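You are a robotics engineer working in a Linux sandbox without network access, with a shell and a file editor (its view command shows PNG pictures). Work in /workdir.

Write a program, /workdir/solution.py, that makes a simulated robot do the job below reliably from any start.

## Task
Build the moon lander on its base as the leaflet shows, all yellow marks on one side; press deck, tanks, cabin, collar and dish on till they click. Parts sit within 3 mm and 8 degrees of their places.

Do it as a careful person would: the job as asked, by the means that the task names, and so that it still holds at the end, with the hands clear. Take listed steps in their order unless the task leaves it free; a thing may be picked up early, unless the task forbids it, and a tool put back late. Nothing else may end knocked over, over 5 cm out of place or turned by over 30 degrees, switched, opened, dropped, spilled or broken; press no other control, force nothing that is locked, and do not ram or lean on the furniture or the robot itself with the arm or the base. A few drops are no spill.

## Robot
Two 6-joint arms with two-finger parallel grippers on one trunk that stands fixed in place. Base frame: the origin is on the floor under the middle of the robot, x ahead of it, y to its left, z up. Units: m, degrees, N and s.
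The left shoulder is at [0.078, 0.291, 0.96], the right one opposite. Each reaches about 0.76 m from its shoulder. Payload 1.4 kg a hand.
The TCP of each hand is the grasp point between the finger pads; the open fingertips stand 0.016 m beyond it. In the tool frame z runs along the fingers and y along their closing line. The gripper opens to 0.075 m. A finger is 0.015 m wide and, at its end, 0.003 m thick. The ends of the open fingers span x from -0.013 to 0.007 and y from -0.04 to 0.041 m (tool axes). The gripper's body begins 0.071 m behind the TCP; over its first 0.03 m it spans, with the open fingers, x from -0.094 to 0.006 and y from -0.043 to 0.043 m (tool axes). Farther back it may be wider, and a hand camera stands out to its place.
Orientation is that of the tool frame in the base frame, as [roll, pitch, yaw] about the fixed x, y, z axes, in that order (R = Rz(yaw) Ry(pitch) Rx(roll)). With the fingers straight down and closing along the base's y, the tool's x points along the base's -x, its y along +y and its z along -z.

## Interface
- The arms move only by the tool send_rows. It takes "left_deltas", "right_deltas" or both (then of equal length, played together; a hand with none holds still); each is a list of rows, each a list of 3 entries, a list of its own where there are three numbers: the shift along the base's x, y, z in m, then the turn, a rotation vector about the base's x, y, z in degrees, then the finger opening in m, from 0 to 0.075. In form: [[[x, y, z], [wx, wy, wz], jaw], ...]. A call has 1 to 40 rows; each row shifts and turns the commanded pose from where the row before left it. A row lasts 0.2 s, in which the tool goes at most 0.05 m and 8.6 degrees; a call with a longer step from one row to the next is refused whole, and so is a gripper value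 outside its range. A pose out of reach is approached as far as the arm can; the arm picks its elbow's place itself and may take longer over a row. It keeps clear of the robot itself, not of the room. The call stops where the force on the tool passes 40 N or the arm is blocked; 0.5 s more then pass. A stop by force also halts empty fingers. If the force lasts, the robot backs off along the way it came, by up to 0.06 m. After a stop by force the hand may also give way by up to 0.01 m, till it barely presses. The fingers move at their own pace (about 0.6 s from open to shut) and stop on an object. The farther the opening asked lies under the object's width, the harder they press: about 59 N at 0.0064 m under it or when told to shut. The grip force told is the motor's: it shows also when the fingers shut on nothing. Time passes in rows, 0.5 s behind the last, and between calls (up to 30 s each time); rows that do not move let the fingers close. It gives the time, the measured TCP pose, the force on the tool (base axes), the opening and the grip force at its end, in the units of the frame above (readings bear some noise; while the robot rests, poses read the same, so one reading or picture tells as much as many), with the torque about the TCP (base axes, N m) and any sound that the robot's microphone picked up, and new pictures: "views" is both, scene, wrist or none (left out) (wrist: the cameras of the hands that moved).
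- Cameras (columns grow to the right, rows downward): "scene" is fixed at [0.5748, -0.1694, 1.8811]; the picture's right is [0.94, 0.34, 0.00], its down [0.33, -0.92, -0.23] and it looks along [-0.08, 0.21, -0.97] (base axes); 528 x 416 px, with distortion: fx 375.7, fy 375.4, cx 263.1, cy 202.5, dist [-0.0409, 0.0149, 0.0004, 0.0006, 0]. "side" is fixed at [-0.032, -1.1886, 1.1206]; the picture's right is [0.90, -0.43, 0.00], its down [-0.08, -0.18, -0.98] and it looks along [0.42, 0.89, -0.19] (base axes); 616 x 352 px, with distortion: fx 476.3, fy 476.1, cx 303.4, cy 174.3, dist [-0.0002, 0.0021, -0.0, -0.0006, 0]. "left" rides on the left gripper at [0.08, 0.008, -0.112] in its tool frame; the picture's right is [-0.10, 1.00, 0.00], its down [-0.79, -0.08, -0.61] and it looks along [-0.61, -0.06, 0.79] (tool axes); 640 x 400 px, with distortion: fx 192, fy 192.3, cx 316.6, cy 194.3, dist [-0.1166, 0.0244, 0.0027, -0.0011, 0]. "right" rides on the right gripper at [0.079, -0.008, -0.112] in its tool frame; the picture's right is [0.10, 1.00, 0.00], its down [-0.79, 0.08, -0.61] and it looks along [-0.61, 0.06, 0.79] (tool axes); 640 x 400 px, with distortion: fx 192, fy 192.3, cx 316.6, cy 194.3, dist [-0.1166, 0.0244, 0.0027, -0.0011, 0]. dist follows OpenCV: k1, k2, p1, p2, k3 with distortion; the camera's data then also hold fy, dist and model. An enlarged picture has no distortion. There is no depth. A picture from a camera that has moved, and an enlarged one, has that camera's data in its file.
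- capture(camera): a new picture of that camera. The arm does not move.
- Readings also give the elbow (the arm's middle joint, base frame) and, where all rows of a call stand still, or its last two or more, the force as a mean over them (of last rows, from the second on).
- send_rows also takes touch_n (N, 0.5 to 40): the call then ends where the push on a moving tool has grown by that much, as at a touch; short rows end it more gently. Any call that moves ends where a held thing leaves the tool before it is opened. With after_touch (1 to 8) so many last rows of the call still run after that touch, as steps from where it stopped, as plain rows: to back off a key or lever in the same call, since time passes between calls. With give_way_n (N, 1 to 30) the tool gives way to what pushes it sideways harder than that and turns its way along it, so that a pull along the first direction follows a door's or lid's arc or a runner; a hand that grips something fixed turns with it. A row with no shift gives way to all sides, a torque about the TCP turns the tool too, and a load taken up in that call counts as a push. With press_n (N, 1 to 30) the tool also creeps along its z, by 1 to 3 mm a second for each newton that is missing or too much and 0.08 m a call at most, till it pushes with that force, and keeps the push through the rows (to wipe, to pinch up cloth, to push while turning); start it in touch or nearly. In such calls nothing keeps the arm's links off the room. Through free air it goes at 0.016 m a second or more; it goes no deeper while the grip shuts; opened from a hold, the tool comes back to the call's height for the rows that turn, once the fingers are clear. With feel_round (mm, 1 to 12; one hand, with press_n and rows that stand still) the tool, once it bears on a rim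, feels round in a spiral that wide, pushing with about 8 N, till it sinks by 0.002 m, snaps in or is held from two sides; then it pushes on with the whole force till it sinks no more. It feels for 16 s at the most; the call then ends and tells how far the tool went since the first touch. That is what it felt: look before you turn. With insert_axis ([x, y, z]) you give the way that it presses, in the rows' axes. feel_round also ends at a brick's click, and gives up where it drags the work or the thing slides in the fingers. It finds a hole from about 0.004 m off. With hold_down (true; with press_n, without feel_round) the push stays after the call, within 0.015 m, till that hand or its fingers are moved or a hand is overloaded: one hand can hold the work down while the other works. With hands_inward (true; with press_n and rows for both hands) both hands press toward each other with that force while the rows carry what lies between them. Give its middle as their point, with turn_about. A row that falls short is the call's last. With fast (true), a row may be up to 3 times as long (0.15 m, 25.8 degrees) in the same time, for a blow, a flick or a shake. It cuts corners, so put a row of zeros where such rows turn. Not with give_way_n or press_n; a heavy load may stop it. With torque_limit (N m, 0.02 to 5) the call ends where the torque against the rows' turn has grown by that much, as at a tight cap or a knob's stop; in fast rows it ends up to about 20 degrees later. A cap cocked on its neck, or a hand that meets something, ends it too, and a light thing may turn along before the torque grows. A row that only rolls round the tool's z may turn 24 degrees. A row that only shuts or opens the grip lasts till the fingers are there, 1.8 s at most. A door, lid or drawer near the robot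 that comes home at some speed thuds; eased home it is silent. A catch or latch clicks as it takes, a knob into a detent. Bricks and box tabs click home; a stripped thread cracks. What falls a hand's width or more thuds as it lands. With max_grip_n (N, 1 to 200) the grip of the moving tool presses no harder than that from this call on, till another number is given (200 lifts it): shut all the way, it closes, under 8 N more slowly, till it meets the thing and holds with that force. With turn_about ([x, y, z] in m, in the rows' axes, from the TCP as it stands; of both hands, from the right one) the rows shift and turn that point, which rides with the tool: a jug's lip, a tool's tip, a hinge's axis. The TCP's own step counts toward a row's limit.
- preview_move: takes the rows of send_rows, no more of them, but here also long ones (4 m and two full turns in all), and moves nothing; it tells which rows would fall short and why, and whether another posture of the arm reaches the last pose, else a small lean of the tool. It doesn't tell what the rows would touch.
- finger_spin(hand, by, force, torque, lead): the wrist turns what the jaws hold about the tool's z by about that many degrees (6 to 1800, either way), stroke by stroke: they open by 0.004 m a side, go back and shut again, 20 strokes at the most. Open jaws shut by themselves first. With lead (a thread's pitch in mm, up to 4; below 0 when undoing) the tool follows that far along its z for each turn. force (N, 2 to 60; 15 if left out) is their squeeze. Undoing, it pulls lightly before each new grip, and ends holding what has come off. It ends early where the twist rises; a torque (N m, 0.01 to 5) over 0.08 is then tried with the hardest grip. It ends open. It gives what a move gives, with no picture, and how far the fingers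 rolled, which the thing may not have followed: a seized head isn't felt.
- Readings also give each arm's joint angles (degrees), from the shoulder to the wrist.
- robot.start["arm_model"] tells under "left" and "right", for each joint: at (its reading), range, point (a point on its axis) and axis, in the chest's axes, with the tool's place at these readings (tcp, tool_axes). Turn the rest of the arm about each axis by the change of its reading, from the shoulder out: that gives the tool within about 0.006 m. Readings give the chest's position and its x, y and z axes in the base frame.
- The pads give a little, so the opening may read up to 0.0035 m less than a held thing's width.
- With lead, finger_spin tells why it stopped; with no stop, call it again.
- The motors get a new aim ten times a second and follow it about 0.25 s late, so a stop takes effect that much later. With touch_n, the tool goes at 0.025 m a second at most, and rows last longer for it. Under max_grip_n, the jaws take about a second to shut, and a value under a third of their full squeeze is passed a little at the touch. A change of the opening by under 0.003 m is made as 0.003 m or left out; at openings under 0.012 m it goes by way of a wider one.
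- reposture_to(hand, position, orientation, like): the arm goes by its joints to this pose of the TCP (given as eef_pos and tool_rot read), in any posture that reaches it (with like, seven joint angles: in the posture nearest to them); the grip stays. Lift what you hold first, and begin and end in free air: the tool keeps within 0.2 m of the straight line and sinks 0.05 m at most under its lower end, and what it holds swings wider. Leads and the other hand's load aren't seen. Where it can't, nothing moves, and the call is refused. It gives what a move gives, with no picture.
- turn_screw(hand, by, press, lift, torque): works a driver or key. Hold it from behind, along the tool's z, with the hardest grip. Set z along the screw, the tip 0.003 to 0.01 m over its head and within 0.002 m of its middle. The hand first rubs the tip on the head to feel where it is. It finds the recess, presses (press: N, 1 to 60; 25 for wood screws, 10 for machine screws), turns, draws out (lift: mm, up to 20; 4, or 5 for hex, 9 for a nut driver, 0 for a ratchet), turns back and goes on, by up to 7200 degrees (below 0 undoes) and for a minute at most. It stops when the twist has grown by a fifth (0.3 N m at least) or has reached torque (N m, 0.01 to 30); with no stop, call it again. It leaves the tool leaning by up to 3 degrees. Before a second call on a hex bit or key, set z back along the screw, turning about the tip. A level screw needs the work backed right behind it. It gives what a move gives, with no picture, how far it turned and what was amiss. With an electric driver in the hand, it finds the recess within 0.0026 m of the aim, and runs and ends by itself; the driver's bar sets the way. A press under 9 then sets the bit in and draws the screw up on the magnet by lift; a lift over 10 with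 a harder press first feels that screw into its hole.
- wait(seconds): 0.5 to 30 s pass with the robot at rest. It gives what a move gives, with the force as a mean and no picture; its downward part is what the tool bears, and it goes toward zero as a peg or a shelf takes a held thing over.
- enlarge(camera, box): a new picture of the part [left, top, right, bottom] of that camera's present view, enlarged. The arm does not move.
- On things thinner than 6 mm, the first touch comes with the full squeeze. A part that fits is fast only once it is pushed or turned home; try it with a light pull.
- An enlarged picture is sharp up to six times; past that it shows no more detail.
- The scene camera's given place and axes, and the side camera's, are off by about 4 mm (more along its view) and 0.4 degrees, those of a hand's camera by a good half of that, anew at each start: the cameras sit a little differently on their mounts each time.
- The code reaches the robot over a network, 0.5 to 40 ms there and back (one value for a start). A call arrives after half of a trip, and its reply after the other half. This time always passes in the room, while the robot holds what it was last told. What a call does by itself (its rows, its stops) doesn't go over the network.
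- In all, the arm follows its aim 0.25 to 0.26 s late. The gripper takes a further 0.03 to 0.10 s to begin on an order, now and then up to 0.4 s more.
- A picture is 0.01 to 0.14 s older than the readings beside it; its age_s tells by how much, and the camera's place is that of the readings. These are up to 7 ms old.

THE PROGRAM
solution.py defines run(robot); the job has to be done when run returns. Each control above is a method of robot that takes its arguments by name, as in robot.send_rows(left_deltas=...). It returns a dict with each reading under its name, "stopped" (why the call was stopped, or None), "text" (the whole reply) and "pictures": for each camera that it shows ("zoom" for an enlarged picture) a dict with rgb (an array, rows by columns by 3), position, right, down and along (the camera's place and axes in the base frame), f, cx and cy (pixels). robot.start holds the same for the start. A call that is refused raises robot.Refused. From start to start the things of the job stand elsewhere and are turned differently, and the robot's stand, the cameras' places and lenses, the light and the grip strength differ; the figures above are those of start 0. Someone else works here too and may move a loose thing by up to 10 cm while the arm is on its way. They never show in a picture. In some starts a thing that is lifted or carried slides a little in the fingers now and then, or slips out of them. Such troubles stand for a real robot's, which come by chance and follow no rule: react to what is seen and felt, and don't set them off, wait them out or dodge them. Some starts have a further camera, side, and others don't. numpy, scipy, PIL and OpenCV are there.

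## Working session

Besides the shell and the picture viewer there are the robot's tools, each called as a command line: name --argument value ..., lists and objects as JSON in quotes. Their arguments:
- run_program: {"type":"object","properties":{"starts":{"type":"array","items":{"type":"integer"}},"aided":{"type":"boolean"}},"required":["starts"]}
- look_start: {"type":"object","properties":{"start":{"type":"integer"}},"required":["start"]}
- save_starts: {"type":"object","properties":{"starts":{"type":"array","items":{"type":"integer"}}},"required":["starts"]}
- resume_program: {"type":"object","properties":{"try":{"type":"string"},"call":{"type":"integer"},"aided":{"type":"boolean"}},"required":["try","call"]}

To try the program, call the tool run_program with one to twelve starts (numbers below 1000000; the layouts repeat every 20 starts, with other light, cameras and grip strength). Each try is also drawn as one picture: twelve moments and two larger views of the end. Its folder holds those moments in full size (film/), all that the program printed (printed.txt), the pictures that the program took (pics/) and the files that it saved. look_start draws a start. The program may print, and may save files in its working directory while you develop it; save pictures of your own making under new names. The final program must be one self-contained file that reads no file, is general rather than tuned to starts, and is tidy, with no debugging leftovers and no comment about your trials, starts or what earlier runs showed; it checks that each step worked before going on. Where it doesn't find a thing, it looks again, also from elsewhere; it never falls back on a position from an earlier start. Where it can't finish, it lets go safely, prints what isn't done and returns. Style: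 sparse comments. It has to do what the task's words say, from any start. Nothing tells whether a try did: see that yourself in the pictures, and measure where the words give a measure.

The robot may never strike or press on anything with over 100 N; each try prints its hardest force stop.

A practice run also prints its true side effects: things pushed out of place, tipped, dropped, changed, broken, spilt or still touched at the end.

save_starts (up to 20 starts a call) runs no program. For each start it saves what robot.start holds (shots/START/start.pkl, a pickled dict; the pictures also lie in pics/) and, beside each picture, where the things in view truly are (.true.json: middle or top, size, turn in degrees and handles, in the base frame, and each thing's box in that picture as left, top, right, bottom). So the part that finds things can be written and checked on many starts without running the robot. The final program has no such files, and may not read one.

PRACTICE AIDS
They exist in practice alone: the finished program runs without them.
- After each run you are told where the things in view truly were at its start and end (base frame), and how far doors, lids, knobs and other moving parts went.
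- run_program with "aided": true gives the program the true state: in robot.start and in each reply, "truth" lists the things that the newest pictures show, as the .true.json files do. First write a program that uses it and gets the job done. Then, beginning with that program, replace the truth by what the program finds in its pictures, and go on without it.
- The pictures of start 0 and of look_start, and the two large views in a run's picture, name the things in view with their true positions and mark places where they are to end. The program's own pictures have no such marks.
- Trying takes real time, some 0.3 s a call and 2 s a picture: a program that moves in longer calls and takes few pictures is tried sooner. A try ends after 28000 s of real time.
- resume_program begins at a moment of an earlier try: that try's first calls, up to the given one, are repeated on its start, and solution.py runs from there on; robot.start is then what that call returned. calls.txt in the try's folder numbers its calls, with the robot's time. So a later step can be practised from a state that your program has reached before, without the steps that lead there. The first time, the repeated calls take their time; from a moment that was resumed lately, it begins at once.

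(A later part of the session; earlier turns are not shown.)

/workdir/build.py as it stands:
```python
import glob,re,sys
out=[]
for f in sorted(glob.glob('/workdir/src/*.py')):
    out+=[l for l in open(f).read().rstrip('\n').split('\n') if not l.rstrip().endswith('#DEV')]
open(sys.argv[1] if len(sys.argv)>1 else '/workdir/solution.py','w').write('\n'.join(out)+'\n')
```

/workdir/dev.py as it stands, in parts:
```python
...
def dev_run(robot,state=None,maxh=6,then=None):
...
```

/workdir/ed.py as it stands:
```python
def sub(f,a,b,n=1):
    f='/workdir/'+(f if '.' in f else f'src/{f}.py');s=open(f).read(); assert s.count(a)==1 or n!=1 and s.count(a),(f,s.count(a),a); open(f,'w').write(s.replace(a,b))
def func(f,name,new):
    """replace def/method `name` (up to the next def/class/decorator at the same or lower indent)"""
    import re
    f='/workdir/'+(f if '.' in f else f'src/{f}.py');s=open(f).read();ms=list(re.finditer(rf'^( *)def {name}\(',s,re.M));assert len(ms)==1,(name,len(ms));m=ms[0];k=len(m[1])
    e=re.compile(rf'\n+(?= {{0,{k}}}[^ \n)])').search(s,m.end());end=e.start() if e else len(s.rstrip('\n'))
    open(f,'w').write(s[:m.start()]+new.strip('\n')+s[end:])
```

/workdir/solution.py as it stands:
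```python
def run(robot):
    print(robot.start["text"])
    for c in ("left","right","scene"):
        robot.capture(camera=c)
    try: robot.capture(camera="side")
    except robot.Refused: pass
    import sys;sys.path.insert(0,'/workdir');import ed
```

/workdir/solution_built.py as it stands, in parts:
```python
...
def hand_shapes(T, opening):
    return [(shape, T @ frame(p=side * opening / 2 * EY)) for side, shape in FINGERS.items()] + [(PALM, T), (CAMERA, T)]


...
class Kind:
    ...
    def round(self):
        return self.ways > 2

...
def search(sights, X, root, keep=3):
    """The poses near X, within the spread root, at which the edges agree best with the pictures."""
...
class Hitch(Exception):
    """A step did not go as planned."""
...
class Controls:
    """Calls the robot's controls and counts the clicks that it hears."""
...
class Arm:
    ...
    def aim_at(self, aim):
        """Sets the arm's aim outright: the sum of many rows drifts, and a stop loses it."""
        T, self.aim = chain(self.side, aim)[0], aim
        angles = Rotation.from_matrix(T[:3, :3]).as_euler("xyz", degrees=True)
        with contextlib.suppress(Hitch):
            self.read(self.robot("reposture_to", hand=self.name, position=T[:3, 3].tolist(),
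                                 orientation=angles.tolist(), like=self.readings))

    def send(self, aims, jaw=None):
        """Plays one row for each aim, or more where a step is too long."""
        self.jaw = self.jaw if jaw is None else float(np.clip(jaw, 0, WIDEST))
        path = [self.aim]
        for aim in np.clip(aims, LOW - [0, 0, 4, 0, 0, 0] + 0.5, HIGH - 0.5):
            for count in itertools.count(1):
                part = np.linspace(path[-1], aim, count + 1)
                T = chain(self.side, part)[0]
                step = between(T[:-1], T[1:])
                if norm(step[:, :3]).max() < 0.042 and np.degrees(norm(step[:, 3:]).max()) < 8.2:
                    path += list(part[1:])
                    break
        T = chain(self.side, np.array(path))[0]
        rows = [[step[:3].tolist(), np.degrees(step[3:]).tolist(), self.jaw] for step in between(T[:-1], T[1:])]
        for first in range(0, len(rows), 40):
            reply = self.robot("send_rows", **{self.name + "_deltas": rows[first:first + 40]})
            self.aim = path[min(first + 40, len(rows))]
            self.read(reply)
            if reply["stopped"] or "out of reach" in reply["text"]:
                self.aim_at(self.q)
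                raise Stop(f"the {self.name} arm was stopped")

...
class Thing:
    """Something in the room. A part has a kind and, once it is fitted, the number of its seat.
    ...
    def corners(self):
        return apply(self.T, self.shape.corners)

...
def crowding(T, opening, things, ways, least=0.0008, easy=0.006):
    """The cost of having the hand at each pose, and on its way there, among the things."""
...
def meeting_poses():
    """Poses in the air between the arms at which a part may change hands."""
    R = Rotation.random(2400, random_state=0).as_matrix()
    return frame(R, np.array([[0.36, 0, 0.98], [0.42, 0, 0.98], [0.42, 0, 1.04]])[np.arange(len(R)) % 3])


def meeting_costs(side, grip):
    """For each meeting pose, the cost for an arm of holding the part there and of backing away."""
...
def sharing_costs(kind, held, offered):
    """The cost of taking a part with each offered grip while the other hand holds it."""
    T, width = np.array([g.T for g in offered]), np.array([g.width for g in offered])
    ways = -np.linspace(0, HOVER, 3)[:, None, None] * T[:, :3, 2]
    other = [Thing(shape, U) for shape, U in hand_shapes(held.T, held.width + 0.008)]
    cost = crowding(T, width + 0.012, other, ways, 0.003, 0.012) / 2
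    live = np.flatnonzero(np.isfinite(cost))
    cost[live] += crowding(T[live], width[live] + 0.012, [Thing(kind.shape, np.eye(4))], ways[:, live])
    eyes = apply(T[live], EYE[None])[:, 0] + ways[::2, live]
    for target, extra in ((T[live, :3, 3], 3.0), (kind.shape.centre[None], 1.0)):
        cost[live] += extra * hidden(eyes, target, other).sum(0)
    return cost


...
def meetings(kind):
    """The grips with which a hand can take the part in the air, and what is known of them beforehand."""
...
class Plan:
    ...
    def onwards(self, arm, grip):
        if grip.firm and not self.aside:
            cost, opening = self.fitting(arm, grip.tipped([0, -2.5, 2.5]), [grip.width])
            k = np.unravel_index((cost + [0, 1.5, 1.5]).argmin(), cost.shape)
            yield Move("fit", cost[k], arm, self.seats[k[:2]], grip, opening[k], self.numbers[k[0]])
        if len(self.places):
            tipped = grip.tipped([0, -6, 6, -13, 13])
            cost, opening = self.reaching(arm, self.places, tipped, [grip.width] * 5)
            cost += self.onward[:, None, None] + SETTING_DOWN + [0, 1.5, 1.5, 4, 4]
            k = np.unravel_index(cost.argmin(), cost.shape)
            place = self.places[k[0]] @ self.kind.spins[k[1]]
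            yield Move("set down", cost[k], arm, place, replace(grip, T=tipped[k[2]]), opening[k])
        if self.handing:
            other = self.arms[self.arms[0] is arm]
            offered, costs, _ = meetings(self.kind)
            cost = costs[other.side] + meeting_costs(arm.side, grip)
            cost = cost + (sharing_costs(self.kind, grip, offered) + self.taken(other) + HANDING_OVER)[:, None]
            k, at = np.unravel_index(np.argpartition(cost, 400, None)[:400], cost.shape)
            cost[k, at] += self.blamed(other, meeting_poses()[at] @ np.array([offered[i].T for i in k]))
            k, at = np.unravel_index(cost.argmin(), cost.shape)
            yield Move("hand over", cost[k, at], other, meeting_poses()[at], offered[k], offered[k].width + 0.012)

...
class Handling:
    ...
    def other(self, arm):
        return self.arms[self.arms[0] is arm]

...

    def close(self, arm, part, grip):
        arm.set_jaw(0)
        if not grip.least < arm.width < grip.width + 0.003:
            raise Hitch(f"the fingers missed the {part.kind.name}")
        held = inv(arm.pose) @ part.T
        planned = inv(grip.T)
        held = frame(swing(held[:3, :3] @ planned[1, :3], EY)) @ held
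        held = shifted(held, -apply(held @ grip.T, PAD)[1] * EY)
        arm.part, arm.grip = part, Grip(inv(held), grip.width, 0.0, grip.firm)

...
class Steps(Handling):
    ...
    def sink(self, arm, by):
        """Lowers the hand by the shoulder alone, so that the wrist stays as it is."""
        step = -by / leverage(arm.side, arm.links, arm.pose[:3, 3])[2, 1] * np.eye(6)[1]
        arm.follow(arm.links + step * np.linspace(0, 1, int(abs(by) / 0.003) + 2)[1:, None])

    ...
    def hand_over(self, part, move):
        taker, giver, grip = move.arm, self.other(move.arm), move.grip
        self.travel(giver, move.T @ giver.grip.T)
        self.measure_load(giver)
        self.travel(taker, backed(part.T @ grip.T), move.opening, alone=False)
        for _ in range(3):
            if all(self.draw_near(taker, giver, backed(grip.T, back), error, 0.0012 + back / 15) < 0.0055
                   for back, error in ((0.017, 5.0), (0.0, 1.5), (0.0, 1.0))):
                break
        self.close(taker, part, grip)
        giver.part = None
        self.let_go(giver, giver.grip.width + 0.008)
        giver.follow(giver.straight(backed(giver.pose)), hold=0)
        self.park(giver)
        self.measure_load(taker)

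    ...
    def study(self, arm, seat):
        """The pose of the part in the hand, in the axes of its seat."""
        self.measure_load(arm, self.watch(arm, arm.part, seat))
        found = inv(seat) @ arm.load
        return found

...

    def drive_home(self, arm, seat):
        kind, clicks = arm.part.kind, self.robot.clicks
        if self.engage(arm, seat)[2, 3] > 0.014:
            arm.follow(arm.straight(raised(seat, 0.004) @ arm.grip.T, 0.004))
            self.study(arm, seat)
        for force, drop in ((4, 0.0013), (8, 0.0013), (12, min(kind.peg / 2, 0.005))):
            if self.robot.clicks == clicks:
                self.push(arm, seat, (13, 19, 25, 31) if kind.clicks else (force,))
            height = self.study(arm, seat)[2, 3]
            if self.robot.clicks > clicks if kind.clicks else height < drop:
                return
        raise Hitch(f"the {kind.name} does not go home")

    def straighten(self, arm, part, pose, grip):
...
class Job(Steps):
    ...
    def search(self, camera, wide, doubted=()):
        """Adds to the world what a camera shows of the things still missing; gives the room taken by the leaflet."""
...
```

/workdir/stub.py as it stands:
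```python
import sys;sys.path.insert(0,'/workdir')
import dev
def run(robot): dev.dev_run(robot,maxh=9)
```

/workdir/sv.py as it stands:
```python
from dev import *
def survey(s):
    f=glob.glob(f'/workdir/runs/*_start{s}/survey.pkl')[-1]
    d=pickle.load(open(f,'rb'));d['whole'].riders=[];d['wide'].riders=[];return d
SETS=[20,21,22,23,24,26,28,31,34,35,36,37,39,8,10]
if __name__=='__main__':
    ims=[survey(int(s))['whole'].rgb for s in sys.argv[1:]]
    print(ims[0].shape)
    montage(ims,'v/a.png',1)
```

```bash
cd /workdir && python bp.py 045_start146 1330 1500 | awk '{printf "%s | ", $0}' | sed 's/send_rows/S/g; s/reposture_to/R/g' | fold -w 250; sed -n '/^def take_picture/,/^def /p' src/d_view.py
```

```text
 | 982 1330.0 S  p458 p459  | 985 1332.7 S  p460 p461  | 988 1334.6 S  p462 p463  | 991 1336.6 S  p464 p465  | 994 1339.0 S  p466 p467  | 997 1340.8 S  p468 p469  | 1000 1342.7 S  p470 p471  | 1003 1344.5 S  p472 p473  | 1006 1346.5 S  p474 p475  | 1
009 1348.5 S  p476 p477  | 1012 1351.0 S  p478 p479  | 1015 1353.5 S   | 1016 1354.5 S  p480 p481  | 1019 1356.7 S   | 1020 1357.5 S  p482 p483  | 1023 1359.7 S   | 1024 1360.9 S   | 1025 1362.7 S  p484 p485  | 1028 1367.7 S   | 1029 1374.8 S   | 103
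0 1375.5 R  p486 p487  | 1033 1377.8 S   | 1034 1379.7 S  p488  | 1036 1381.4 S   | 1037 1382.5 S   | 1038 1384.3 S  p489  | 1040 1388.9 S   | 1041 1389.7 R  p490  | 1043 1396.1 S   | 1044 1396.8 R  p491 p492 p493  | 1048 1399.0 S  p494 p495  | 1051 
1400.8 S  p496 p497  | 1054 1402.7 S  p498 p499  | 1057 1404.5 S  p500 p501  | 1060 1406.2 S  p502 p503  | 1063 1408.8 S  p504 p505  | 1066 1411.2 S   | 1067 1412.2 S  p506 p507  | 1070 1414.4 S  p508 p509  | 1073 1417.4 S   | 1074 1418.9 S   | 1075 
1420.5 S   | 1076 1422.0 S   | 1077 1423.9 S  p510 p511  | 1080 1426.9 S   | 1081 1428.4 S   | 1082 1429.9 S   | 1083 1431.5 S   | 1084 1433.2 S  p512 p513  | 1087 1436.2 S   | 1088 1437.8 S   | 1089 1439.3 S   | 1090 1440.8 S   | 1091 1442.7 S  p514
 p515  | 1094 1448.3 S   | 1095 1449.3 S   | 1096 1451.2 S  p516  | 1098 1453.7 S   | 1099 1454.4 R  p517  | 1101 1460.5 S   | 1102 1461.3 R  p518 p519 p520  | 1106 1463.3 S  p521 p522  | 1109 1465.1 S  p523 p524  | 1112 1466.9 S  p525 p526  | 1115 1
468.7 S  p527 p528  | 1118 1470.6 S  p529 p530  | 1121 1472.4 S  p531 p532  | 1124 1474.2 S  p533 p534  | 1127 1476.0 S  p535 p536  | 1130 1477.8 S  p537 p538  | 1133 1479.6 S  p539 p540  | 1136 1481.4 S  p541 p542  | 1139 1484.5 S   | 1140 1486.0 S 
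  | 1141 1487.5 S   | 1142 1489.1 S   | 1143 1490.8 S  p543 p544  | 1146 1493.8 S   | 1147 1495.4 S   | 1148 1496.9 S   | 1149 1498.5 S  | def take_picture(robot, camera, lens, points=None, margin=0.01):
    """The camera's whole view, or an enlarged one that holds the points; lens tells where they lie in it."""
    if points is None:
        return View(robot("capture", camera=camera)["pictures"][camera])
    uv = lens.pixels(points).clip(0, lens.size)
    border = margin * lens.f[0] / norm(points.mean(0) - lens.T[:3, 3])
    half = np.clip(((np.ptp(uv, axis=0) / 2 + border) / lens.size).max(), 1 / 12, 0.45) * lens.size
    middle = ((uv.min(0) + uv.max(0)) / 2).clip(half, lens.size - half)
    box = [int(round(v)) for v in np.r_[middle - half, middle + half]]
    return View(robot("enlarge", camera=camera, box=box)["pictures"]["zoom"])


def sample(image, pixels):
```

```bash
cd /workdir && grep -h "heard" runs/0*/out.txt | awk '{print $3}' | sort | uniq -c; python - <<'E'
import glob,re,collections,numpy as np
D=collections.defaultdict(lambda:[[],[]])
for f in sorted(glob.glob('runs/0[1-4]*/out.txt')):
    if int(f[5:8])<19: continue
    cur=None
    for l in open(f):
        m=re.search(r'== (.*?) (pick|hand over|fit|set down) (left|right)',l)
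        if m: cur=m.group(1) if m.group(2)=='fit' else None;clicked=False;last=None;pushed=0
        if not cur: continue
        if 'heard: snap' in l:
            clicked=True
            if last is not None: D[cur][0].append((last,pushed0))
        m=re.search(r'pushed (\d+)',l)
        if m: pushed=int(m.group(1))
        m=re.search(r'STUDY \[\s*(\S+)\s+(\S+)\s+([-\d.]+)',l)
        if m:
            last=float(m.group(3));pushed0=pushed
            if clicked: D[cur][1].append(last)
for k,(a,b) in D.items(): print(k,'before',sorted(a)[:5],'firm',[x for x in a if x[1]>=25],'after',np.percentile(b,[0,10,50,90,100]).round(2))
E
```

```text
      8 None
    492 send_rows
deck before [(0.78, 31), (0.93, 6), (1.15, 6), (1.46, 6), (1.96, 6)] firm [(0.78, 31)] after [-0.95 -0.58 -0.06  0.24  0.31]
orange tank before [(0.77, 6), (0.91, 6), (0.99, 6), (1.02, 6), (1.1, 6)] firm [] after [-0.93 -0.15  0.06  0.2   0.32]
white tank before [(-1.79, 6), (0.17, 6), (0.22, 6), (0.7, 6), (0.71, 0)] firm [] after [-2.06 -0.29  0.04  0.24  0.41]
cabin before [(1.37, 6), (1.58, 6), (1.73, 6), (1.77, 6), (1.82, 6)] firm [] after [0.21 0.26 0.48 0.75 0.95]
collar before [(1.06, 6), (1.09, 6), (1.11, 6), (1.15, 6), (1.18, 6)] firm [] after [-0.06 -0.03  0.05  0.17  0.33]
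dish before [(2.09, 6), (2.11, 0), (2.11, 6), (2.16, 6), (2.21, 6)] firm [] after [0.94 0.95 1.02 1.17 1.2 ]
```

```bash
cd /workdir && cp stub.py solution.py && python - <<'E'
from ed import *
sub('i_work','''    def drive_home(self, arm, seat):''','''    def holds_fast(self, arm, seat):
        """Whether the part stays down on its seat under a light pull."""
        self.sink(arm, -0.005)
        height = self.study(arm, seat)[2, 3]
        self.sink(arm, 0.005)
        return max(height, self.study(arm, seat)[2, 3]) < 0.002

    def drive_home(self, arm, seat):''')
sub('i_work','''                return
        raise Hitch(f"the {kind.name} does not go home")''','''                return
        if not (kind.clicks and self.holds_fast(arm, seat)):
            raise Hitch(f"the {kind.name} does not go home")''')
sub('i_work','''    def close(self, arm, part, grip):''','''    def close(self, arm, part, grip, excess=0.003):''')
sub('i_work','''grip.width + 0.003:
            raise Hitch(f"the fingers missed''','''grip.width + excess:
            raise Hitch(f"the fingers missed''')
sub('i_work','''self.close(taker, part, grip)''','''self.close(taker, part, grip, 0.0008)''')
sub('g_plan','''    live = np.flatnonzero(np.isfinite(cost))
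    cost[live] += crowding(T[live], width[live] + 0.012, [Thing(kind.shape''','''    live = np.flatnonzero(np.isfinite(cost))
    for opening in (held.width, held.width + 0.008):
        fingers = [Thing(shape, U) for shape, U in hand_shapes(held.T, opening)[:2]]
        cost[live] = np.maximum(cost[live], crowding(T[live], width[live], fingers, ways[:1, live], 0.003, 0.012) / 2)
    live = np.flatnonzero(np.isfinite(cost))
    cost[live] += crowding(T[live], width[live] + 0.012, [Thing(kind.shape''')
E
cat > hs.py <<'E'
import sys,pickle,collections
from dev import *
out={}
for n in ('leg','wing','white tank','collar','dish','bell','rover','cabin','deck'):
    k=KINDS[n];t=time.time();off,costs,pairs=meetings(k);P=np.minimum(pairs[1],pairs[-1])
    D=collections.defaultdict(list)
    for i,g in enumerate(k.grips):
        for j,o in enumerate(off):
            if np.isfinite(P[i,j]): D[(round(g.width/MM,1),round(o.width/MM,1))].append(P[i,j])
    print(n,round(time.time()-t,1),' '.join(f'{a}>{b}:{len(v)}/{min(v):.1f}' for (a,b),v in sorted(D.items())))
E
SRC=src_045 python hs.py > /tmp/a.txt & python hs.py > /tmp/b.txt; wait; cat /tmp/a.txt; echo; cat /tmp/b.txt
```

```text
leg 9.2 4.1>5.9:288/0.4 4.1>13.8:124/0.0 4.1>15.7:1104/0.0 4.1>20.2:831/0.1 5.9>4.1:318/0.6 5.9>13.8:76/0.1 5.9>15.7:915/0.0 5.9>20.2:659/0.1 13.8>4.1:117/0.1 13.8>5.9:69/0.1 13.8>15.7:14/1.2 15.7>4.1:1044/0.1 15.7>5.9:869/0.0 20.2>4.1:754/0.1 20.2>5.9:663/0.0
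wing 1.9 2.0>2.0:32/0.0 2.0>15.8:66/0.3 2.0>17.8:174/0.0 2.0>21.8:182/0.0 15.8>2.0:62/0.0 17.8>2.0:172/0.0 21.8>2.0:170/0.0
white tank 4.7 26.1>26.1:834/0.0 26.1>28.0:48/0.5 28.0>26.1:66/0.7
collar 1.3 28.2>28.2:278/0.1
dish 1.3 38.0>38.0:340/0.0
bell 0.5 
rover 1.2 
cabin 13.2 
deck 2.2 

leg 9.8 4.1>5.9:280/0.4 4.1>13.8:124/0.0 4.1>15.7:1104/0.0 4.1>20.2:831/0.1 5.9>4.1:313/0.7 5.9>13.8:73/0.1 5.9>15.7:915/0.0 5.9>20.2:653/0.1 13.8>4.1:117/0.1 13.8>5.9:69/0.1 15.7>4.1:1044/0.1 15.7>5.9:852/0.0 20.2>4.1:747/0.1 20.2>5.9:648/0.0
wing 1.9 2.0>2.0:32/0.0 2.0>15.8:66/0.3 2.0>17.8:174/0.0 2.0>21.8:182/0.0 15.8>2.0:62/0.0 17.8>2.0:172/0.0 21.8>2.0:170/0.0
white tank 4.4 26.1>26.1:612/0.2 26.1>28.0:12/1.2 28.0>26.1:16/1.8
collar 1.5 28.2>28.2:184/0.5
dish 1.4 38.0>38.0:282/0.1
bell 0.5 
rover 1.2 
cabin 14.0 
deck 2.3 
```

```bash
cd /workdir && python - <<'E'
from ed import *
sub('i_work','''self.close(taker, part, grip, 0.0008)''','''self.close(taker, part, grip, 0.001)''')
sub('g_plan','''            cost = costs[other.side] + meeting_costs(arm.side, grip)
''','''            overhang = np.maximum(self.world.mat.corners[:, 0].min() - meeting_poses()[:, 0, 3], 0)
            cost = costs[other.side] + meeting_costs(arm.side, grip) + 15 * overhang
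''')
E
cat > solution.py <<'E'
import sys,os;sys.path.insert(0,'/workdir')
import dev
def run(robot):
    if os.getcwd().endswith('146'): dev.Controls.clicks=property(lambda s:0,lambda s,v:None)
    dev.dev_run(robot,maxh=9)
E
python build.py /tmp/b.py && python lint.py /tmp/b.py; cat p3.py | head -40; (time timeout 560 python p3.py) 2>&1 | tail -32 | cut -c1-200
```

```text
unused globals ['run']
unused method Steps pick
unused method Steps set_down
unused method Steps hand_over
unused method Steps fit
long []
lines 2641
from sv import *
class R_: pass
def found_world(s):
    fs=glob.glob(f'/workdir/runs/*_start{s}/dbg/state*.pkl')
    if fs:
        run=sorted(fs)[0].rsplit('/',1)[0]
        w=restore(None,min(glob.glob(run+'/state*.pkl'),key=lambda f:int(f.split('state')[-1][:-4]))).world
        if not w.missing(KINDS) and not w.fitted() and all(getattr(p,'score',2)>.85 for p in w.parts):
            w2=World(w.mat,w.base,w.rack);w2.parts=w.parts;w2.clutter=[c for c in w.clutter if c.shape.high[2]>.2 and c.shape.high[0]<.05];return w2
    M=survey(s)['mat'];w2=World(Thing(MAT,M),Thing(BASE,M@frame(p=[.03,0,0])),Thing(RACK,M@frame(p=[.115,-.27,0])))
    w2.clutter=[box_thing((0,-.3,0),(.01,.25,.25),M@frame(turn(EY,35),[.2,0,-.009]))]
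    w2.parts=[Thing(KINDS[n].shape,T,KINDS[n]) for n,T in pickle.load(open(f'v/parts{s}.pkl','rb'))];return w2
def make_job(s):
    r=R_();r.start=pickle.load(open(f'shots/{s%20}/start.pkl','rb'));job=Job(r);job.world=found_world(s);return job
def sim(s,only=None):
    job=make_job(s);w=job.world;out=[]
    for step in STEPS:
        while w.loose(step):
            t0=time.process_time();txt=[];seat=None;m=None;part=max(w.loose(step),key=lambda p:p.centre[2]);tl=None
            if not only or part.kind.name in only:
              for n in range(12):
                try: m=job.next_move(step)
                except Hitch:
                    m=None;part=job.holder.part if job.holder else part;txt.append(f'NONE@{part.centre.round(2)}');break
                part=job.plan.part;T=m.T@m.grip.T;lean=angle(T[:3,2],-EZ);tl=angle(part.T[:3,2],EZ) if tl is None else tl
                txt.append(f"{m.verb[0]}{m.arm.name[0].upper()}"+('*' if m.grip.cost>=2 and not m.grip.firm and m.verb=='pick' else '')+(f"<{part.kind.name}>" if job.plan.aside and m.verb=='pick' else '')+(f"{m.cost:.0f}" if n==0 or m.verb=='fit' else '')+(f"/{lean:.0f}" if m.verb=='fit' else ''))
                for a in job.arms: a.part=a.grip=None
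                if m.verb=='fit': seat=m.seat;break
                part.T=m.T
                if m.verb!='set down': m.arm.part,m.arm.grip=part,m.grip
              for a in job.arms: a.part=a.grip=None
              if len(txt)>3 or m is None or m.cost>3 or only or '*' in txt[0]: out.append(f"{part.kind.name[:2]}{tl or 0:.0f}:{'-'.join(txt)}"+(f"({time.process_time()-t0:.0f}s)" if time.process_time()-t0>6 else ''))
            S=w.seats(part.kind);seat=list(S)[0] if seat is None else seat;part.T=S[seat];part.seat=seat
    print(s,w.base.T[:2,3].round(2),' '.join(out),flush=True)
if __name__=='__main__':
  for s in eval(sys.argv[1]): sim(s,sys.argv[2:])
Traceback (most recent call last):
  File "/workdir/p3.py", line 36, in <module>
    for s in eval(sys.argv[1]): sim(s,sys.argv[2:])
                  ~~~~~~~~^^^
IndexError: list index out of range

real	0m0.827s
user	0m0.757s
sys	0m0.059s
```

```bash
cd /workdir && (timeout 560 python p3.py "[128,129,130,131,132,133,134,135,136,137]" > /tmp/a.txt 2>&1 &  timeout 560 python p3.py "[138,139,120,121,142,123,124,145,126,127]" > /tmp/b.txt 2>&1; wait); cat /tmp/a.txt /tmp/b.txt | cut -c1-260
```

```text
128 [0.45 0.01] 
129 [ 0.55 -0.05] le92:pR10-sR-pR-fR0/50 le97:pR8-sR-pL-fL0/50 wh0:pL5-fL3/45 ca0:pL4-sL-pR-fR0/29 wi0:pR5-sR-pL-fL1/50
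130 [0.55 0.  ] le91:pR7-sR-pR-fR0/50 le91:pR9-sR-pL-fL0/50 wi0:pR5-sR-pR-fR1/50
131 [0.5  0.11] le65:pR*9-hL-fL0/23 le91:pL10-sL-pL-fL0/50 ca13:pL5-sL-pL-fL0/16
132 [ 0.5 -0.1] le91:pR9-sR-pL-fL0/50 wh0:pL5-fL3/45 ca0:pL4-sL-pR-fR0/16
133 [ 0.55 -0.05] le93:pR8-sR-pR-fR0/50 le89:pR8-sR-pL-fL0/50 ca0:pL4-sL-pR-fR0/29 wi0:pR6-sR-pL-fL1/50
134 [0.5 0.1] le97:pR10-sR-pL-fL0/50
135 [ 0.46 -0.06] le91:pR7-sR-pR-fR0/50 le92:pR8-sR-pR-fR1/50 le92:pR12-sR-pL-hR-fR0/23
136 [ 0.6  -0.01] le92:pR9-sR-pR-fR0/50 le92:pR13-sR-pL-fL0/50 le85:pR14-hL-fL4/50 wh0:pL5-fL4/50 ca12:pL*8-sL-pL-fL0/45(18s)
137 [ 0.46 -0.  ] le93:pL11-sL-pL-fL0/50 or93:pL*8-hR-fR0/16
138 [ 0.6  -0.05] le0:pR14-hL-sL-pL-fL0/50(12s) le92:pR13-sR-pL-hR-fR0/40 or0:pL5-sL-pR-fR0/40 wh0:pL9-sL-pR-fR3/45 ca0:pL4-sL-pR-fR0/40
139 [ 0.49 -0.1 ] le97:pR9-sR-pL-fL0/50 or96:pL*9-hR-fR0/16 wi0:pR5-sR-pL-fL0/40
120 [0.55 0.09] le91:pR8-sR-pR-fR0/50 le92:pR11-sR-pL-fL0/50 or0:pL<cabin>4-sL-pL*-hR-fR0/40(7s) wi0:pR5-sR-pL-fL1/40
121 [ 0.49 -0.05] le91:pR7-sR-pR-fR0/50 le92:pR11-sR-pL-fL0/50 wi0:pR5-sR-pL-fL0/35
142 [0.6  0.05] le90:pR8-sR-pR-fR0/50 le92:pR9-sR-pL-fL0/50
123 [0.6 0. ] le92:pR14-sR-pR-hL-fL3/50 wh0:pL5-fL4/50 ca11:pL5-sL-pL-fL0/40
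124 [0.6 0.1] le91:pR8-sR-pL-fL0/50 or91:pL8-sL-pR-fR0/50 ca10:pL5-sL-pL-fL0/35
145 [ 0.6  -0.05] le90:pR9-sR-pR-fR0/50 le93:pR10-sR-pL-fL0/50 le97:pR16-sR-pL-hR-fR0/40 or0:pL5-sL-pR-fR0/45 wh0:pL8-sL-pR-fR3/40 ca0:pL4-sL-pR-fR0/35
126 [ 0.55 -0.1 ] le91:pR13-sR-pR-hL-fL0/35 le91:pR8-sR-pL-fL0/50 le92:pR11-hL-fL4/50 wh93:pL*11-hR-fR2/29(6s)
127 [0.61 0.  ] le94:pR8-sR-pR-fR0/50 le91:pR12-hL-fL3/50 wh93:pL*15-hR-fR4/50 ca0:pL4-sL-pL-fL0/45
```

run_program --starts '[143,146,149,150,151,152,153]'

```text
start 143: the program ran to its end; ended at 1524 s after 1057 calls; force stops 0; side effects: none; picture: runs/050_start143/film.png
truly, at the start (base frame, m): engine bell middle [0.426, 0.064, 0.766], turned -177.0 degrees; landing leg middle [0.457, -0.243, 0.758], turned 101.0 degrees; landing leg middle [0.642, -0.258, 0.758], turned 177.0 degrees; landing leg middle [0.573, -0.39, 0.754], turned -173.0 degrees; landing leg middle [0.609, -0.346, 0.758], turned 87.0 degrees; solar wing middle [0.531, -0.174, 0.756], turned -99.0 degrees; solar wing middle [0.435, -0.113, 0.756], turned 179.0 degrees; moon rover middle [0.637, -0.311, 0.758], turned -12.0 degrees; descent deck middle [0.65, 0.184, 0.774], turned -2.0 degrees; orange lander tank middle [0.559, 0.293, 0.763], turned 29.0 degrees; orange lander tank middle [0.519, 0.193, 0.763], turned -178.0 degrees; white lander tank middle [0.525, 0.343, 0.763], turned 32.0 degrees; white lander tank middle [0.427, 0.207, 0.763], turned -179.0 degrees; crew cabin middle [0.621, 0.422, 0.768], turned -162.0 degrees; docking collar middle [0.514, -0.3, 0.759], turned -1.0 degrees; dish antenna middle [0.458, -0.374, 0.761], turned 14.0 degrees
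truly, at the end (base frame, m): engine bell middle [0.6, 0.0, 0.79], turned -154.0 degrees; landing leg middle [0.651, 0.051, 0.799], turned 45.0 degrees; landing leg middle [0.55, 0.051, 0.799], turned 135.0 degrees; landing leg middle [0.651, -0.051, 0.799], turned -46.0 degrees; landing leg middle [0.55, -0.051, 0.799], turned -136.0 degrees; solar wing middle [0.601, 0.077, 0.86], turned 90.0 degrees; solar wing middle [0.601, -0.077, 0.86], turned -90.0 degrees; moon rover middle [0.524, 0.0, 0.774], turned 91.0 degrees; descent deck middle [0.601, 0.0, 0.833], turned -90.0 degrees; orange lander tank middle [0.601, 0.04, 0.833], turned 15.0 degrees; orange lander tank middle [0.601, -0.04, 0.833], turned -145.0 degrees; white lander tank middle [0.561, 0.0, 0.833], turned 23.0 degrees; white lander tank middle [0.641, 0.0, 0.833], turned -130.0 degrees; crew cabin middle [0.601, 0.0, 0.873], turned -90.0 degrees; docking collar middle [0.601, 0.0, 0.9], turned 37.0 degrees; dish antenna middle [0.601, 0.0, 0.916], turned 56.0 degrees
Trying again: the left arm was stopped
The lander is built.

start 146: the program ran to its end; ended at 1662 s after 1274 calls; force stops 1, the hardest at 40 N; side effects: none; picture: runs/050_start146/film.png
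truly, at the start (base frame, m): engine bell middle [0.45, 0.062, 0.766], turned 53.0 degrees; landing leg middle [0.527, -0.484, 0.758], turned -87.0 degrees; landing leg middle [0.615, -0.346, 0.783], turned -180.0 degrees; landing leg middle [0.406, -0.361, 0.758], turned 102.0 degrees; landing leg middle [0.601, -0.458, 0.758], turned 16.0 degrees; solar wing middle [0.503, -0.283, 0.756], turned 63.0 degrees; solar wing middle [0.391, -0.249, 0.756], turned 176.0 degrees; moon rover middle [0.466, -0.492, 0.758], turned -134.0 degrees; descent deck middle [0.585, 0.095, 0.774], turned -90.0 degrees; orange lander tank middle [0.417, 0.335, 0.754], turned 11.0 degrees; orange lander tank middle [0.344, 0.066, 0.752], turned -98.0 degrees; white lander tank middle [0.363, 0.247, 0.763], turned -28.0 degrees; white lander tank middle [0.332, 0.002, 0.752], turned 93.0 degrees; crew cabin middle [0.591, 0.234, 0.772], turned -33.0 degrees; docking collar middle [0.489, -0.412, 0.759], turned 174.0 degrees; dish antenna middle [0.408, -0.472, 0.761], turned 166.0 degrees
truly, at the end (base frame, m): engine bell middle [0.552, -0.099, 0.79], turned -13.0 degrees; landing leg middle [0.603, -0.15, 0.799], turned -45.0 degrees; landing leg middle [0.501, -0.15, 0.799], turned -136.0 degrees; landing leg middle [0.501, -0.049, 0.799], turned 135.0 degrees; landing leg middle [0.603, -0.049, 0.799], turned 46.0 degrees; solar wing middle [0.552, -0.177, 0.86], turned -90.0 degrees; solar wing middle [0.552, -0.022, 0.86], turned 90.0 degrees; moon rover middle [0.475, -0.099, 0.774], turned -90.0 degrees; descent deck middle [0.552, -0.1, 0.833], turned -90.0 degrees; orange lander tank middle [0.552, -0.06, 0.833], turned -109.0 degrees; orange lander tank middle [0.552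, -0.14, 0.833], turned -161.0 degrees; white lander tank middle [0.512, -0.1, 0.833], turned -108.0 degrees; white lander tank middle [0.592, -0.1, 0.833], turned -174.0 degrees; crew cabin middle [0.552, -0.1, 0.873], turned -90.0 degrees; docking collar middle [0.552, -0.1, 0.9], turned -176.0 degrees; dish antenna middle [0.552, -0.1, 0.916], turned -103.0 degrees
The lander is built.

start 149: the program ran to its end; ended at 1261 s after 877 calls; force stops 0; side effects: none; picture: runs/050_start149/film.png
truly, at the start (base frame, m): engine bell middle [0.415, 0.095, 0.766], turned -90.0 degrees; landing leg middle [0.599, -0.447, 0.754], turned -100.0 degrees; landing leg middle [0.469, -0.464, 0.754], turned 27.0 degrees; landing leg middle [0.609, -0.237, 0.758], turned -152.0 degrees; landing leg middle [0.615, -0.392, 0.783], turned -180.0 degrees; solar wing middle [0.386, -0.074, 0.756], turned -137.0 degrees; solar wing middle [0.446, -0.214, 0.756], turned -12.0 degrees; moon rover middle [0.396, -0.294, 0.758], turned 39.0 degrees; descent deck middle [0.591, 0.175, 0.774], turned -62.0 degrees; orange lander tank middle [0.535, 0.376, 0.754], turned -156.0 degrees; orange lander tank middle [0.462, 0.159, 0.763], turned -81.0 degrees; white lander tank middle [0.457, 0.414, 0.754], turned 76.0 degrees; white lander tank middle [0.387, 0.219, 0.763], turned 136.0 degrees; crew cabin middle [0.678, 0.317, 0.772], turned -176.0 degrees; docking collar middle [0.507, -0.307, 0.759], turned -104.0 degrees; dish antenna middle [0.414, -0.419, 0.761], turned -24.0 degrees
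truly, at the end (base frame, m): engine bell middle [0.55, -0.05, 0.79], turned -167.0 degrees; landing leg middle [0.603, -0.1, 0.799], turned -44.0 degrees; landing leg middle [0.601, 0.002, 0.799], turned 47.0 degrees; landing leg middle [0.499, 0.0, 0.799], turned 136.0 degrees; landing leg middle [0.501, -0.101, 0.799], turned -134.0 degrees; solar wing middle [0.551, -0.127, 0.86], turned -90.0 degrees; solar wing middle [0.55, 0.027, 0.86], turned 90.0 degrees; moon rover middle [0.474, -0.05, 0.774], turned 90.0 degrees; descent deck middle [0.551, -0.05, 0.833], turned -89.0 degrees; orange lander tank middle [0.55, -0.01, 0.833], turned -163.0 degrees; orange lander tank middle [0.551, -0.09, 0.833], turned -12.0 degrees; white lander tank middle [0.591, -0.049, 0.833], turned 76.0 degrees; white lander tank middle [0.511, -0.05, 0.833], turned 103.0 degrees; crew cabin middle [0.551, -0.05, 0.873], turned -90.0 degrees; docking collar middle [0.551, -0.05, 0.9], turned -80.0 degrees; dish antenna middle [0.551, -0.05, 0.916], turned -39.0 degrees
The lander is built.

start 150: the program ran to its end; ended at 1179 s after 876 calls; force stops 0; side effects: none; picture: runs/050_start150/film.png
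truly, at the start (base frame, m): engine bell middle [0.394, 0.144, 0.766], turned 147.0 degrees; landing leg middle [0.615, -0.198, 0.783], turned -180.0 degrees; landing leg middle [0.414, -0.182, 0.758], turned -98.0 degrees; landing leg middle [0.568, -0.255, 0.758], turned 20.0 degrees; landing leg middle [0.465, -0.408, 0.754], turned 51.0 degrees; solar wing middle [0.555, -0.141, 0.756], turned -2.0 degrees; solar wing middle [0.391, -0.04, 0.756], turned 78.0 degrees; moon rover middle [0.413, -0.298, 0.758], turned 113.0 degrees; descent deck middle [0.585, 0.195, 0.774], turned -90.0 degrees; orange lander tank middle [0.46, 0.396, 0.763], turned 123.0 degrees; orange lander tank middle [0.475, 0.235, 0.763], turned -90.0 degrees; white lander tank middle [0.391, 0.427, 0.754], turned -112.0 degrees; white lander tank middle [0.403, 0.223, 0.763], turned -102.0 degrees; crew cabin middle [0.575, 0.409, 0.771], turned -137.0 degrees; docking collar middle [0.591, -0.387, 0.759], turned -112.0 degrees; dish antenna middle [0.517, -0.272, 0.761], turned 86.0 degrees
truly, at the end (base frame, m): engine bell middle [0.55, 0.0, 0.79], turned 174.0 degrees; landing leg middle [0.501, -0.051, 0.799], turned -135.0 degrees; landing leg middle [0.6, 0.052, 0.799], turned 47.0 degrees; landing leg middle [0.602, -0.05, 0.799], turned -45.0 degrees; landing leg middle [0.499, 0.05, 0.799], turned 137.0 degrees; solar wing middle [0.552, -0.077, 0.86], turned -89.0 degrees; solar wing middle [0.549, 0.077, 0.86], turned 91.0 degrees; moon rover middle [0.473, 0.0, 0.774], turned 90.0 degrees; descent deck middle [0.551, 0.0, 0.833], turned -89.0 degrees; orange lander tank middle [0.551, -0.04, 0.833], turned 97.0 degrees; orange lander tank middle [0.55, 0.04, 0.833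], turned 168.0 degrees; white lander tank middle [0.591, 0.0, 0.833], turned -97.0 degrees; white lander tank middle [0.511, 0.0, 0.833], turned -30.0 degrees; crew cabin middle [0.551, 0.0, 0.873], turned -89.0 degrees; docking collar middle [0.551, 0.0, 0.9], turned -116.0 degrees; dish antenna middle [0.551, 0.0, 0.916], turned 118.0 degrees
The lander is built.

start 151: the program ran to its end; ended at 1333 s after 965 calls; force stops 0; side effects: none; picture: runs/050_start151/film.png
truly, at the start (base frame, m): engine bell middle [0.348, 0.227, 0.766], turned -40.0 degrees; landing leg middle [0.363, -0.241, 0.758], turned -163.0 degrees; landing leg middle [0.442, -0.192, 0.758], turned 116.0 degrees; landing leg middle [0.565, -0.194, 0.783], turned 180.0 degrees; landing leg middle [0.564, -0.236, 0.761], turned -45.0 degrees; solar wing middle [0.48, -0.086, 0.756], turned -90.0 degrees; solar wing middle [0.4, -0.086, 0.756], turned -90.0 degrees; moon rover middle [0.361, -0.167, 0.758], turned 50.0 degrees; descent deck middle [0.535, 0.295, 0.774], turned -90.0 degrees; orange lander tank middle [0.439, 0.439, 0.763], turned 51.0 degrees; orange lander tank middle [0.425, 0.335, 0.763], turned -90.0 degrees; white lander tank middle [0.367, 0.383, 0.763], turned -13.0 degrees; white lander tank middle [0.377, 0.311, 0.763], turned -62.0 degrees; crew cabin middle [0.647, 0.46, 0.769], turned 103.0 degrees; docking collar middle [0.489, -0.309, 0.756], turned -34.0 degrees; dish antenna middle [0.433, -0.262, 0.761], turned 175.0 degrees
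truly, at the end (base frame, m): engine bell middle [0.5, 0.1, 0.79], turned -26.0 degrees; landing leg middle [0.45, 0.15, 0.799], turned 135.0 degrees; landing leg middle [0.551, 0.049, 0.799], turned -46.0 degrees; landing leg middle [0.45, 0.048, 0.799], turned -131.0 degrees; landing leg middle [0.551, 0.151, 0.799], turned 45.0 degrees; solar wing middle [0.5, 0.177, 0.86], turned 90.0 degrees; solar wing middle [0.501, 0.023, 0.86], turned -90.0 degrees; moon rover middle [0.423, 0.1, 0.774], turned 90.0 degrees; descent deck middle [0.5, 0.1, 0.833], turned -90.0 degrees; orange lander tank middle [0.501, 0.14, 0.833], turned -69.0 degrees; orange lander tank middle [0.5, 0.06, 0.833], turned 115.0 degrees; white lander tank middle [0.54, 0.1, 0.833], turned -51.0 degrees; white lander tank middle [0.46, 0.1, 0.833], turned -34.0 degrees; crew cabin middle [0.5, 0.1, 0.873], turned -90.0 degrees; docking collar middle [0.5, 0.1, 0.9], turned 128.0 degrees; dish antenna middle [0.5, 0.1, 0.916], turned -172.0 degrees
Trying again: the fingers missed the leg
Trying again: the dish is not seen in the hand
The lander is built.

start 152: the program ran to its end; ended at 1304 s after 932 calls; force stops 0; side effects: none; picture: runs/050_start152/film.png
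truly, at the start (base frame, m): engine bell middle [0.32, 0.079, 0.766], turned 21.0 degrees; landing leg middle [0.565, -0.298, 0.783], turned -180.0 degrees; landing leg middle [0.539, -0.376, 0.758], turned 52.0 degrees; landing leg middle [0.443, -0.374, 0.758], turned 27.0 degrees; landing leg middle [0.565, -0.442, 0.783], turned -180.0 degrees; solar wing middle [0.48, -0.286, 0.756], turned -90.0 degrees; solar wing middle [0.323, -0.242, 0.756], turned 70.0 degrees; moon rover middle [0.35, -0.389, 0.758], turned 134.0 degrees; descent deck middle [0.535, 0.095, 0.774], turned -90.0 degrees; orange lander tank middle [0.626, 0.221, 0.763], turned 168.0 degrees; orange lander tank middle [0.327, 0.148, 0.763], turned -171.0 degrees; white lander tank middle [0.464, 0.374, 0.754], turned 150.0 degrees; white lander tank middle [0.424, 0.082, 0.763], turned 135.0 degrees; crew cabin middle [0.505, 0.276, 0.772], turned 103.0 degrees; docking collar middle [0.371, -0.493, 0.759], turned -164.0 degrees; dish antenna middle [0.499, -0.472, 0.761], turned -152.0 degrees
truly, at the end (base frame, m): engine bell middle [0.5, -0.1, 0.79], turned -52.0 degrees; landing leg middle [0.449, -0.05, 0.799], turned 139.0 degrees; landing leg middle [0.552, -0.049, 0.799], turned 45.0 degrees; landing leg middle [0.552, -0.15, 0.799], turned -42.0 degrees; landing leg middle [0.45, -0.151, 0.799], turned -135.0 degrees; solar wing middle [0.5, -0.023, 0.86], turned 90.0 degrees; solar wing middle [0.5, -0.177, 0.86], turned -90.0 degrees; moon rover middle [0.423, -0.1, 0.774], turned 90.0 degrees; descent deck middle [0.501, -0.1, 0.833], turned -90.0 degrees; orange lander tank middle [0.501, -0.06, 0.833], turned 58.0 degrees; orange lander tank middle [0.501, -0.14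, 0.833], turned -111.0 degrees; white lander tank middle [0.541, -0.1, 0.833], turned 150.0 degrees; white lander tank middle [0.461, -0.1, 0.833], turned 123.0 degrees; crew cabin middle [0.501, -0.1, 0.873], turned -90.0 degrees; docking collar middle [0.501, -0.1, 0.9], turned -84.0 degrees; dish antenna middle [0.501, -0.1, 0.916], turned -4.0 degrees
Trying again: the leg is not where it was
The lander is built.

start 153: the program ran to its end; ended at 1341 s after 966 calls; force stops 0; side effects: none; picture: runs/050_start153/film.png
truly, at the start (base frame, m): engine bell middle [0.372, -0.071, 0.766], turned -9.0 degrees; landing leg middle [0.615, -0.248, 0.783], turned -180.0 degrees; landing leg middle [0.581, -0.467, 0.754], turned 45.0 degrees; landing leg middle [0.44, -0.34, 0.758], turned -93.0 degrees; landing leg middle [0.574, -0.314, 0.758], turned 170.0 degrees; solar wing middle [0.53, -0.236, 0.756], turned -90.0 degrees; solar wing middle [0.443, -0.192, 0.756], turned -11.0 degrees; moon rover middle [0.482, -0.332, 0.758], turned 179.0 degrees; descent deck middle [0.608, 0.139, 0.774], turned 23.0 degrees; orange lander tank middle [0.578, 0.33, 0.763], turned 87.0 degrees; orange lander tank middle [0.475, 0.185, 0.763], turned -90.0 degrees; white lander tank middle [0.489, 0.273, 0.763], turned 57.0 degrees; white lander tank middle [0.378, 0.152, 0.763], turned 94.0 degrees; crew cabin middle [0.516, 0.414, 0.763], turned -172.0 degrees; docking collar middle [0.395, -0.297, 0.759], turned -18.0 degrees; dish antenna middle [0.496, -0.443, 0.761], turned -46.0 degrees
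truly, at the end (base frame, m): engine bell middle [0.55, -0.05, 0.79], turned 47.0 degrees; landing leg middle [0.499, -0.1, 0.799], turned -136.0 degrees; landing leg middle [0.601, -0.101, 0.799], turned -46.0 degrees; landing leg middle [0.602, 0.0, 0.799], turned 45.0 degrees; landing leg middle [0.5, 0.001, 0.799], turned 135.0 degrees; solar wing middle [0.551, 0.027, 0.86], turned 90.0 degrees; solar wing middle [0.55, -0.127, 0.86], turned -90.0 degrees; moon rover middle [0.474, -0.05, 0.774], turned 90.0 degrees; descent deck middle [0.551, -0.05, 0.833], turned -91.0 degrees; orange lander tank middle [0.551, -0.01, 0.833], turned 4.0 degrees; orange lander tank middle [0.55, -0.09, 0.833], turned -54.0 degrees; white lander tank middle [0.591, -0.05, 0.833], turned 60.0 degrees; white lander tank middle [0.511, -0.05, 0.833], turned 81.0 degrees; crew cabin middle [0.551, -0.05, 0.873], turned -90.0 degrees; docking collar middle [0.551, -0.05, 0.9], turned -36.0 degrees; dish antenna middle [0.551, -0.05, 0.916], turned -30.0 degrees
Trying again: the leg is not where it was
The lander is built.
```

```bash
cd /workdir; cp -r src src_050; grep -c "heard: snap" runs/050*/out.txt | tr '\n' ' '; grep HITCH runs/050*/out.txt | cut -c1-220; grep -h "stopped\|out of reach" runs/050*/out.txt | cut -c1-330; echo; awk '/pushed 31/{n++} /STUDY/{if(n>=3){print; m++; if(m==3){n=0;m=0}}} /==/{n=0}' runs/050_start146/out.txt | cut -c1-90
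```

```text
runs/050_start143/out.txt:8 runs/050_start146/out.txt:8 runs/050_start149/out.txt:8 runs/050_start150/out.txt:8 runs/050_start151/out.txt:8 runs/050_start152/out.txt:8 runs/050_start153/out.txt:8 runs/050_start143/out.txt: 343.1 HITCH send < follow < travel < hand_over < advance < <lambda> < persist the left arm was stopped
runs/050_start151/out.txt: 570.7 HITCH close < hand_over < advance < <lambda> < persist the fingers missed the leg
runs/050_start151/out.txt:1265.5 HITCH measure_load < study < engage < drive_home < fit < advance < <lambda> < persist the dish is not seen in the hand
runs/050_start152/out.txt: 399.3 HITCH inspect < pick < advance < <lambda> < persist the leg is not where it was
runs/050_start153/out.txt: 409.4 HITCH inspect < pick < advance < <lambda> < persist the leg is not where it was
 260.5   REPLY send_rows stopped in row 5 (left hand): the arm was blocked; the commanded pose is now the measured one ['heard: snap', 'stopped in row 5 (left hand): the arm was blocked; the commanded pose is now the measured one']
 342.3   REPLY send_rows None ['left hand out of reach, approached as far as the arm can: row 29 (row 29: the arm would meet the other arm; short by 0.021 m and 4.0 degrees)']
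 343.1 HITCH send < follow < travel < hand_over < advance < <lambda> < persist the left arm was stopped
 242.4   REPLY send_rows stopped in row 5 (right hand): the arm was blocked; the commanded pose is now the measured one ['stopped in row 5 (right hand): the arm was blocked; the commanded pose is now the measured one']
 251.9   REPLY send_rows stopped in row 5 (right hand): the arm was blocked; the commanded pose is now the measured one ['stopped in row 5 (right hand): the arm was blocked; the commanded pose is now the measured one']
 261.4   REPLY send_rows stopped in row 5 (right hand): the arm was blocked; the commanded pose is now the measured one ['stopped in row 5 (right hand): the arm was blocked; the commanded pose is now the measured one']
 722.5   REPLY send_rows stopped in row 7 (right hand): the force on the tool passed its limit at 40 N (the readings are from after the stop); the commanded pose is now the measured one ['stopped in row 7 (right hand): the force on the tool passed its limit at 40 N (the readings are from after the stop); the commanded pose is no
 886.9   REPLY send_rows stopped in row 5 (left hand): the arm was blocked; the commanded pose is now the measured one ['stopped in row 5 (left hand): the arm was blocked; the commanded pose is now the measured one']
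 896.0   REPLY send_rows stopped in row 5 (left hand): the arm was blocked; the commanded pose is now the measured one ['stopped in row 5 (left hand): the arm was blocked; the commanded pose is now the measured one']
 905.1   REPLY send_rows stopped in row 5 (left hand): the arm was blocked; the commanded pose is now the measured one ['stopped in row 5 (left hand): the arm was blocked; the commanded pose is now the measured one']
1255.8   REPLY send_rows stopped in row 5 (left hand): the arm was blocked; the commanded pose is now the measured one ['stopped in row 5 (left hand): the arm was blocked; the commanded pose is now the measured one']
1264.8   REPLY send_rows stopped in row 5 (left hand): the arm was blocked; the commanded pose is now the measured one ['stopped in row 5 (left hand): the arm was blocked; the commanded pose is now the measured one']
1272.4   REPLY send_rows stopped in row 5 (left hand): the arm was blocked; the commanded pose is now the measured one ['stopped in row 5 (left hand): the arm was blocked; the commanded pose is now the measured one']

 815.1   STUDY [0.03 0.02 0.19] [-0.3  0.  -4.3] F [-5.5 -1.9  5.8] grip [-5.6 -0.4 21.8]
 817.3   STUDY [0.01 0.02 0.2 ] [-0.2 -0.  -4.4] F [-0.2 -1.5 -0.1] grip [-5.5 -0.3 21.7]
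 819.5   STUDY [0.01 0.01 0.18] [-0.2 -0.  -4.2] F [-3.1 -0.5  1.6] grip [-5.5 -0.4 21.8]
1033.3   STUDY [-0.41 -0.04 -0.12] [-0.5  1.8  1.6] F [-4.9 -1.4  5.1] grip [ 5.2 -0.3 17.
1035.5   STUDY [-1.31  0.25 -0.38] [0.5 4.4 1.5] F [-1.   0.1  0. ] grip [ 5.2 -0.3 18.4]
1037.7   STUDY [-0.46 -0.08 -0.17] [-0.7  1.7  1.8] F [-1.6 -0.9  2.3] grip [ 5.3 -0.3 17.
1178.9   STUDY [ 0.08 -0.28  0.12] [-0.1 -0.2  1.6] F [1.  0.6 5.8] grip [ 0.6  3.5 29.6]
1181.1   STUDY [ 0.07 -0.34  0.14] [-0.2 -0.4  1.5] F [5.  0.9 1. ] grip [ 0.8  3.6 29.6]
1183.3   STUDY [ 0.07 -0.28  0.17] [-0.2 -0.3  1.5] F [-4.3 -1.4 -0.1] grip [ 0.8  3.5 29.
1524.6   STUDY [-0.1  -0.01  0.05] [-0.   0.3 -0.7] F [0.2 0.1 5.5] grip [-6.1  0.  20.9]
1526.7   STUDY [-0.12 -0.    0.06] [ 0.1  0.3 -0.8] F [ 2.7  0.9 -1.5] grip [-6.1  0.  20.
1528.9   STUDY [-0.1  -0.01  0.04] [ 0.   0.3 -0.4] F [-1.9 -0.6 -1.2] grip [-6.1  0.1 20.
1618.2   STUDY [0.14 0.02 0.97] [ 0.2  0.2 -3.9] F [-2.2  0.   6.8] grip [-5.4 -0.1 28.2]
1620.4   STUDY [0.11 0.04 1.01] [ 0.3  0.1 -4. ] F [1.9 1.1 0. ] grip [-5.4 -0.1 28.2]
1622.5   STUDY [0.07 0.03 1.  ] [ 0.3  0.  -4.6] F [2.6 1.7 3.5] grip [-5.3 -0.1 28.2]
```

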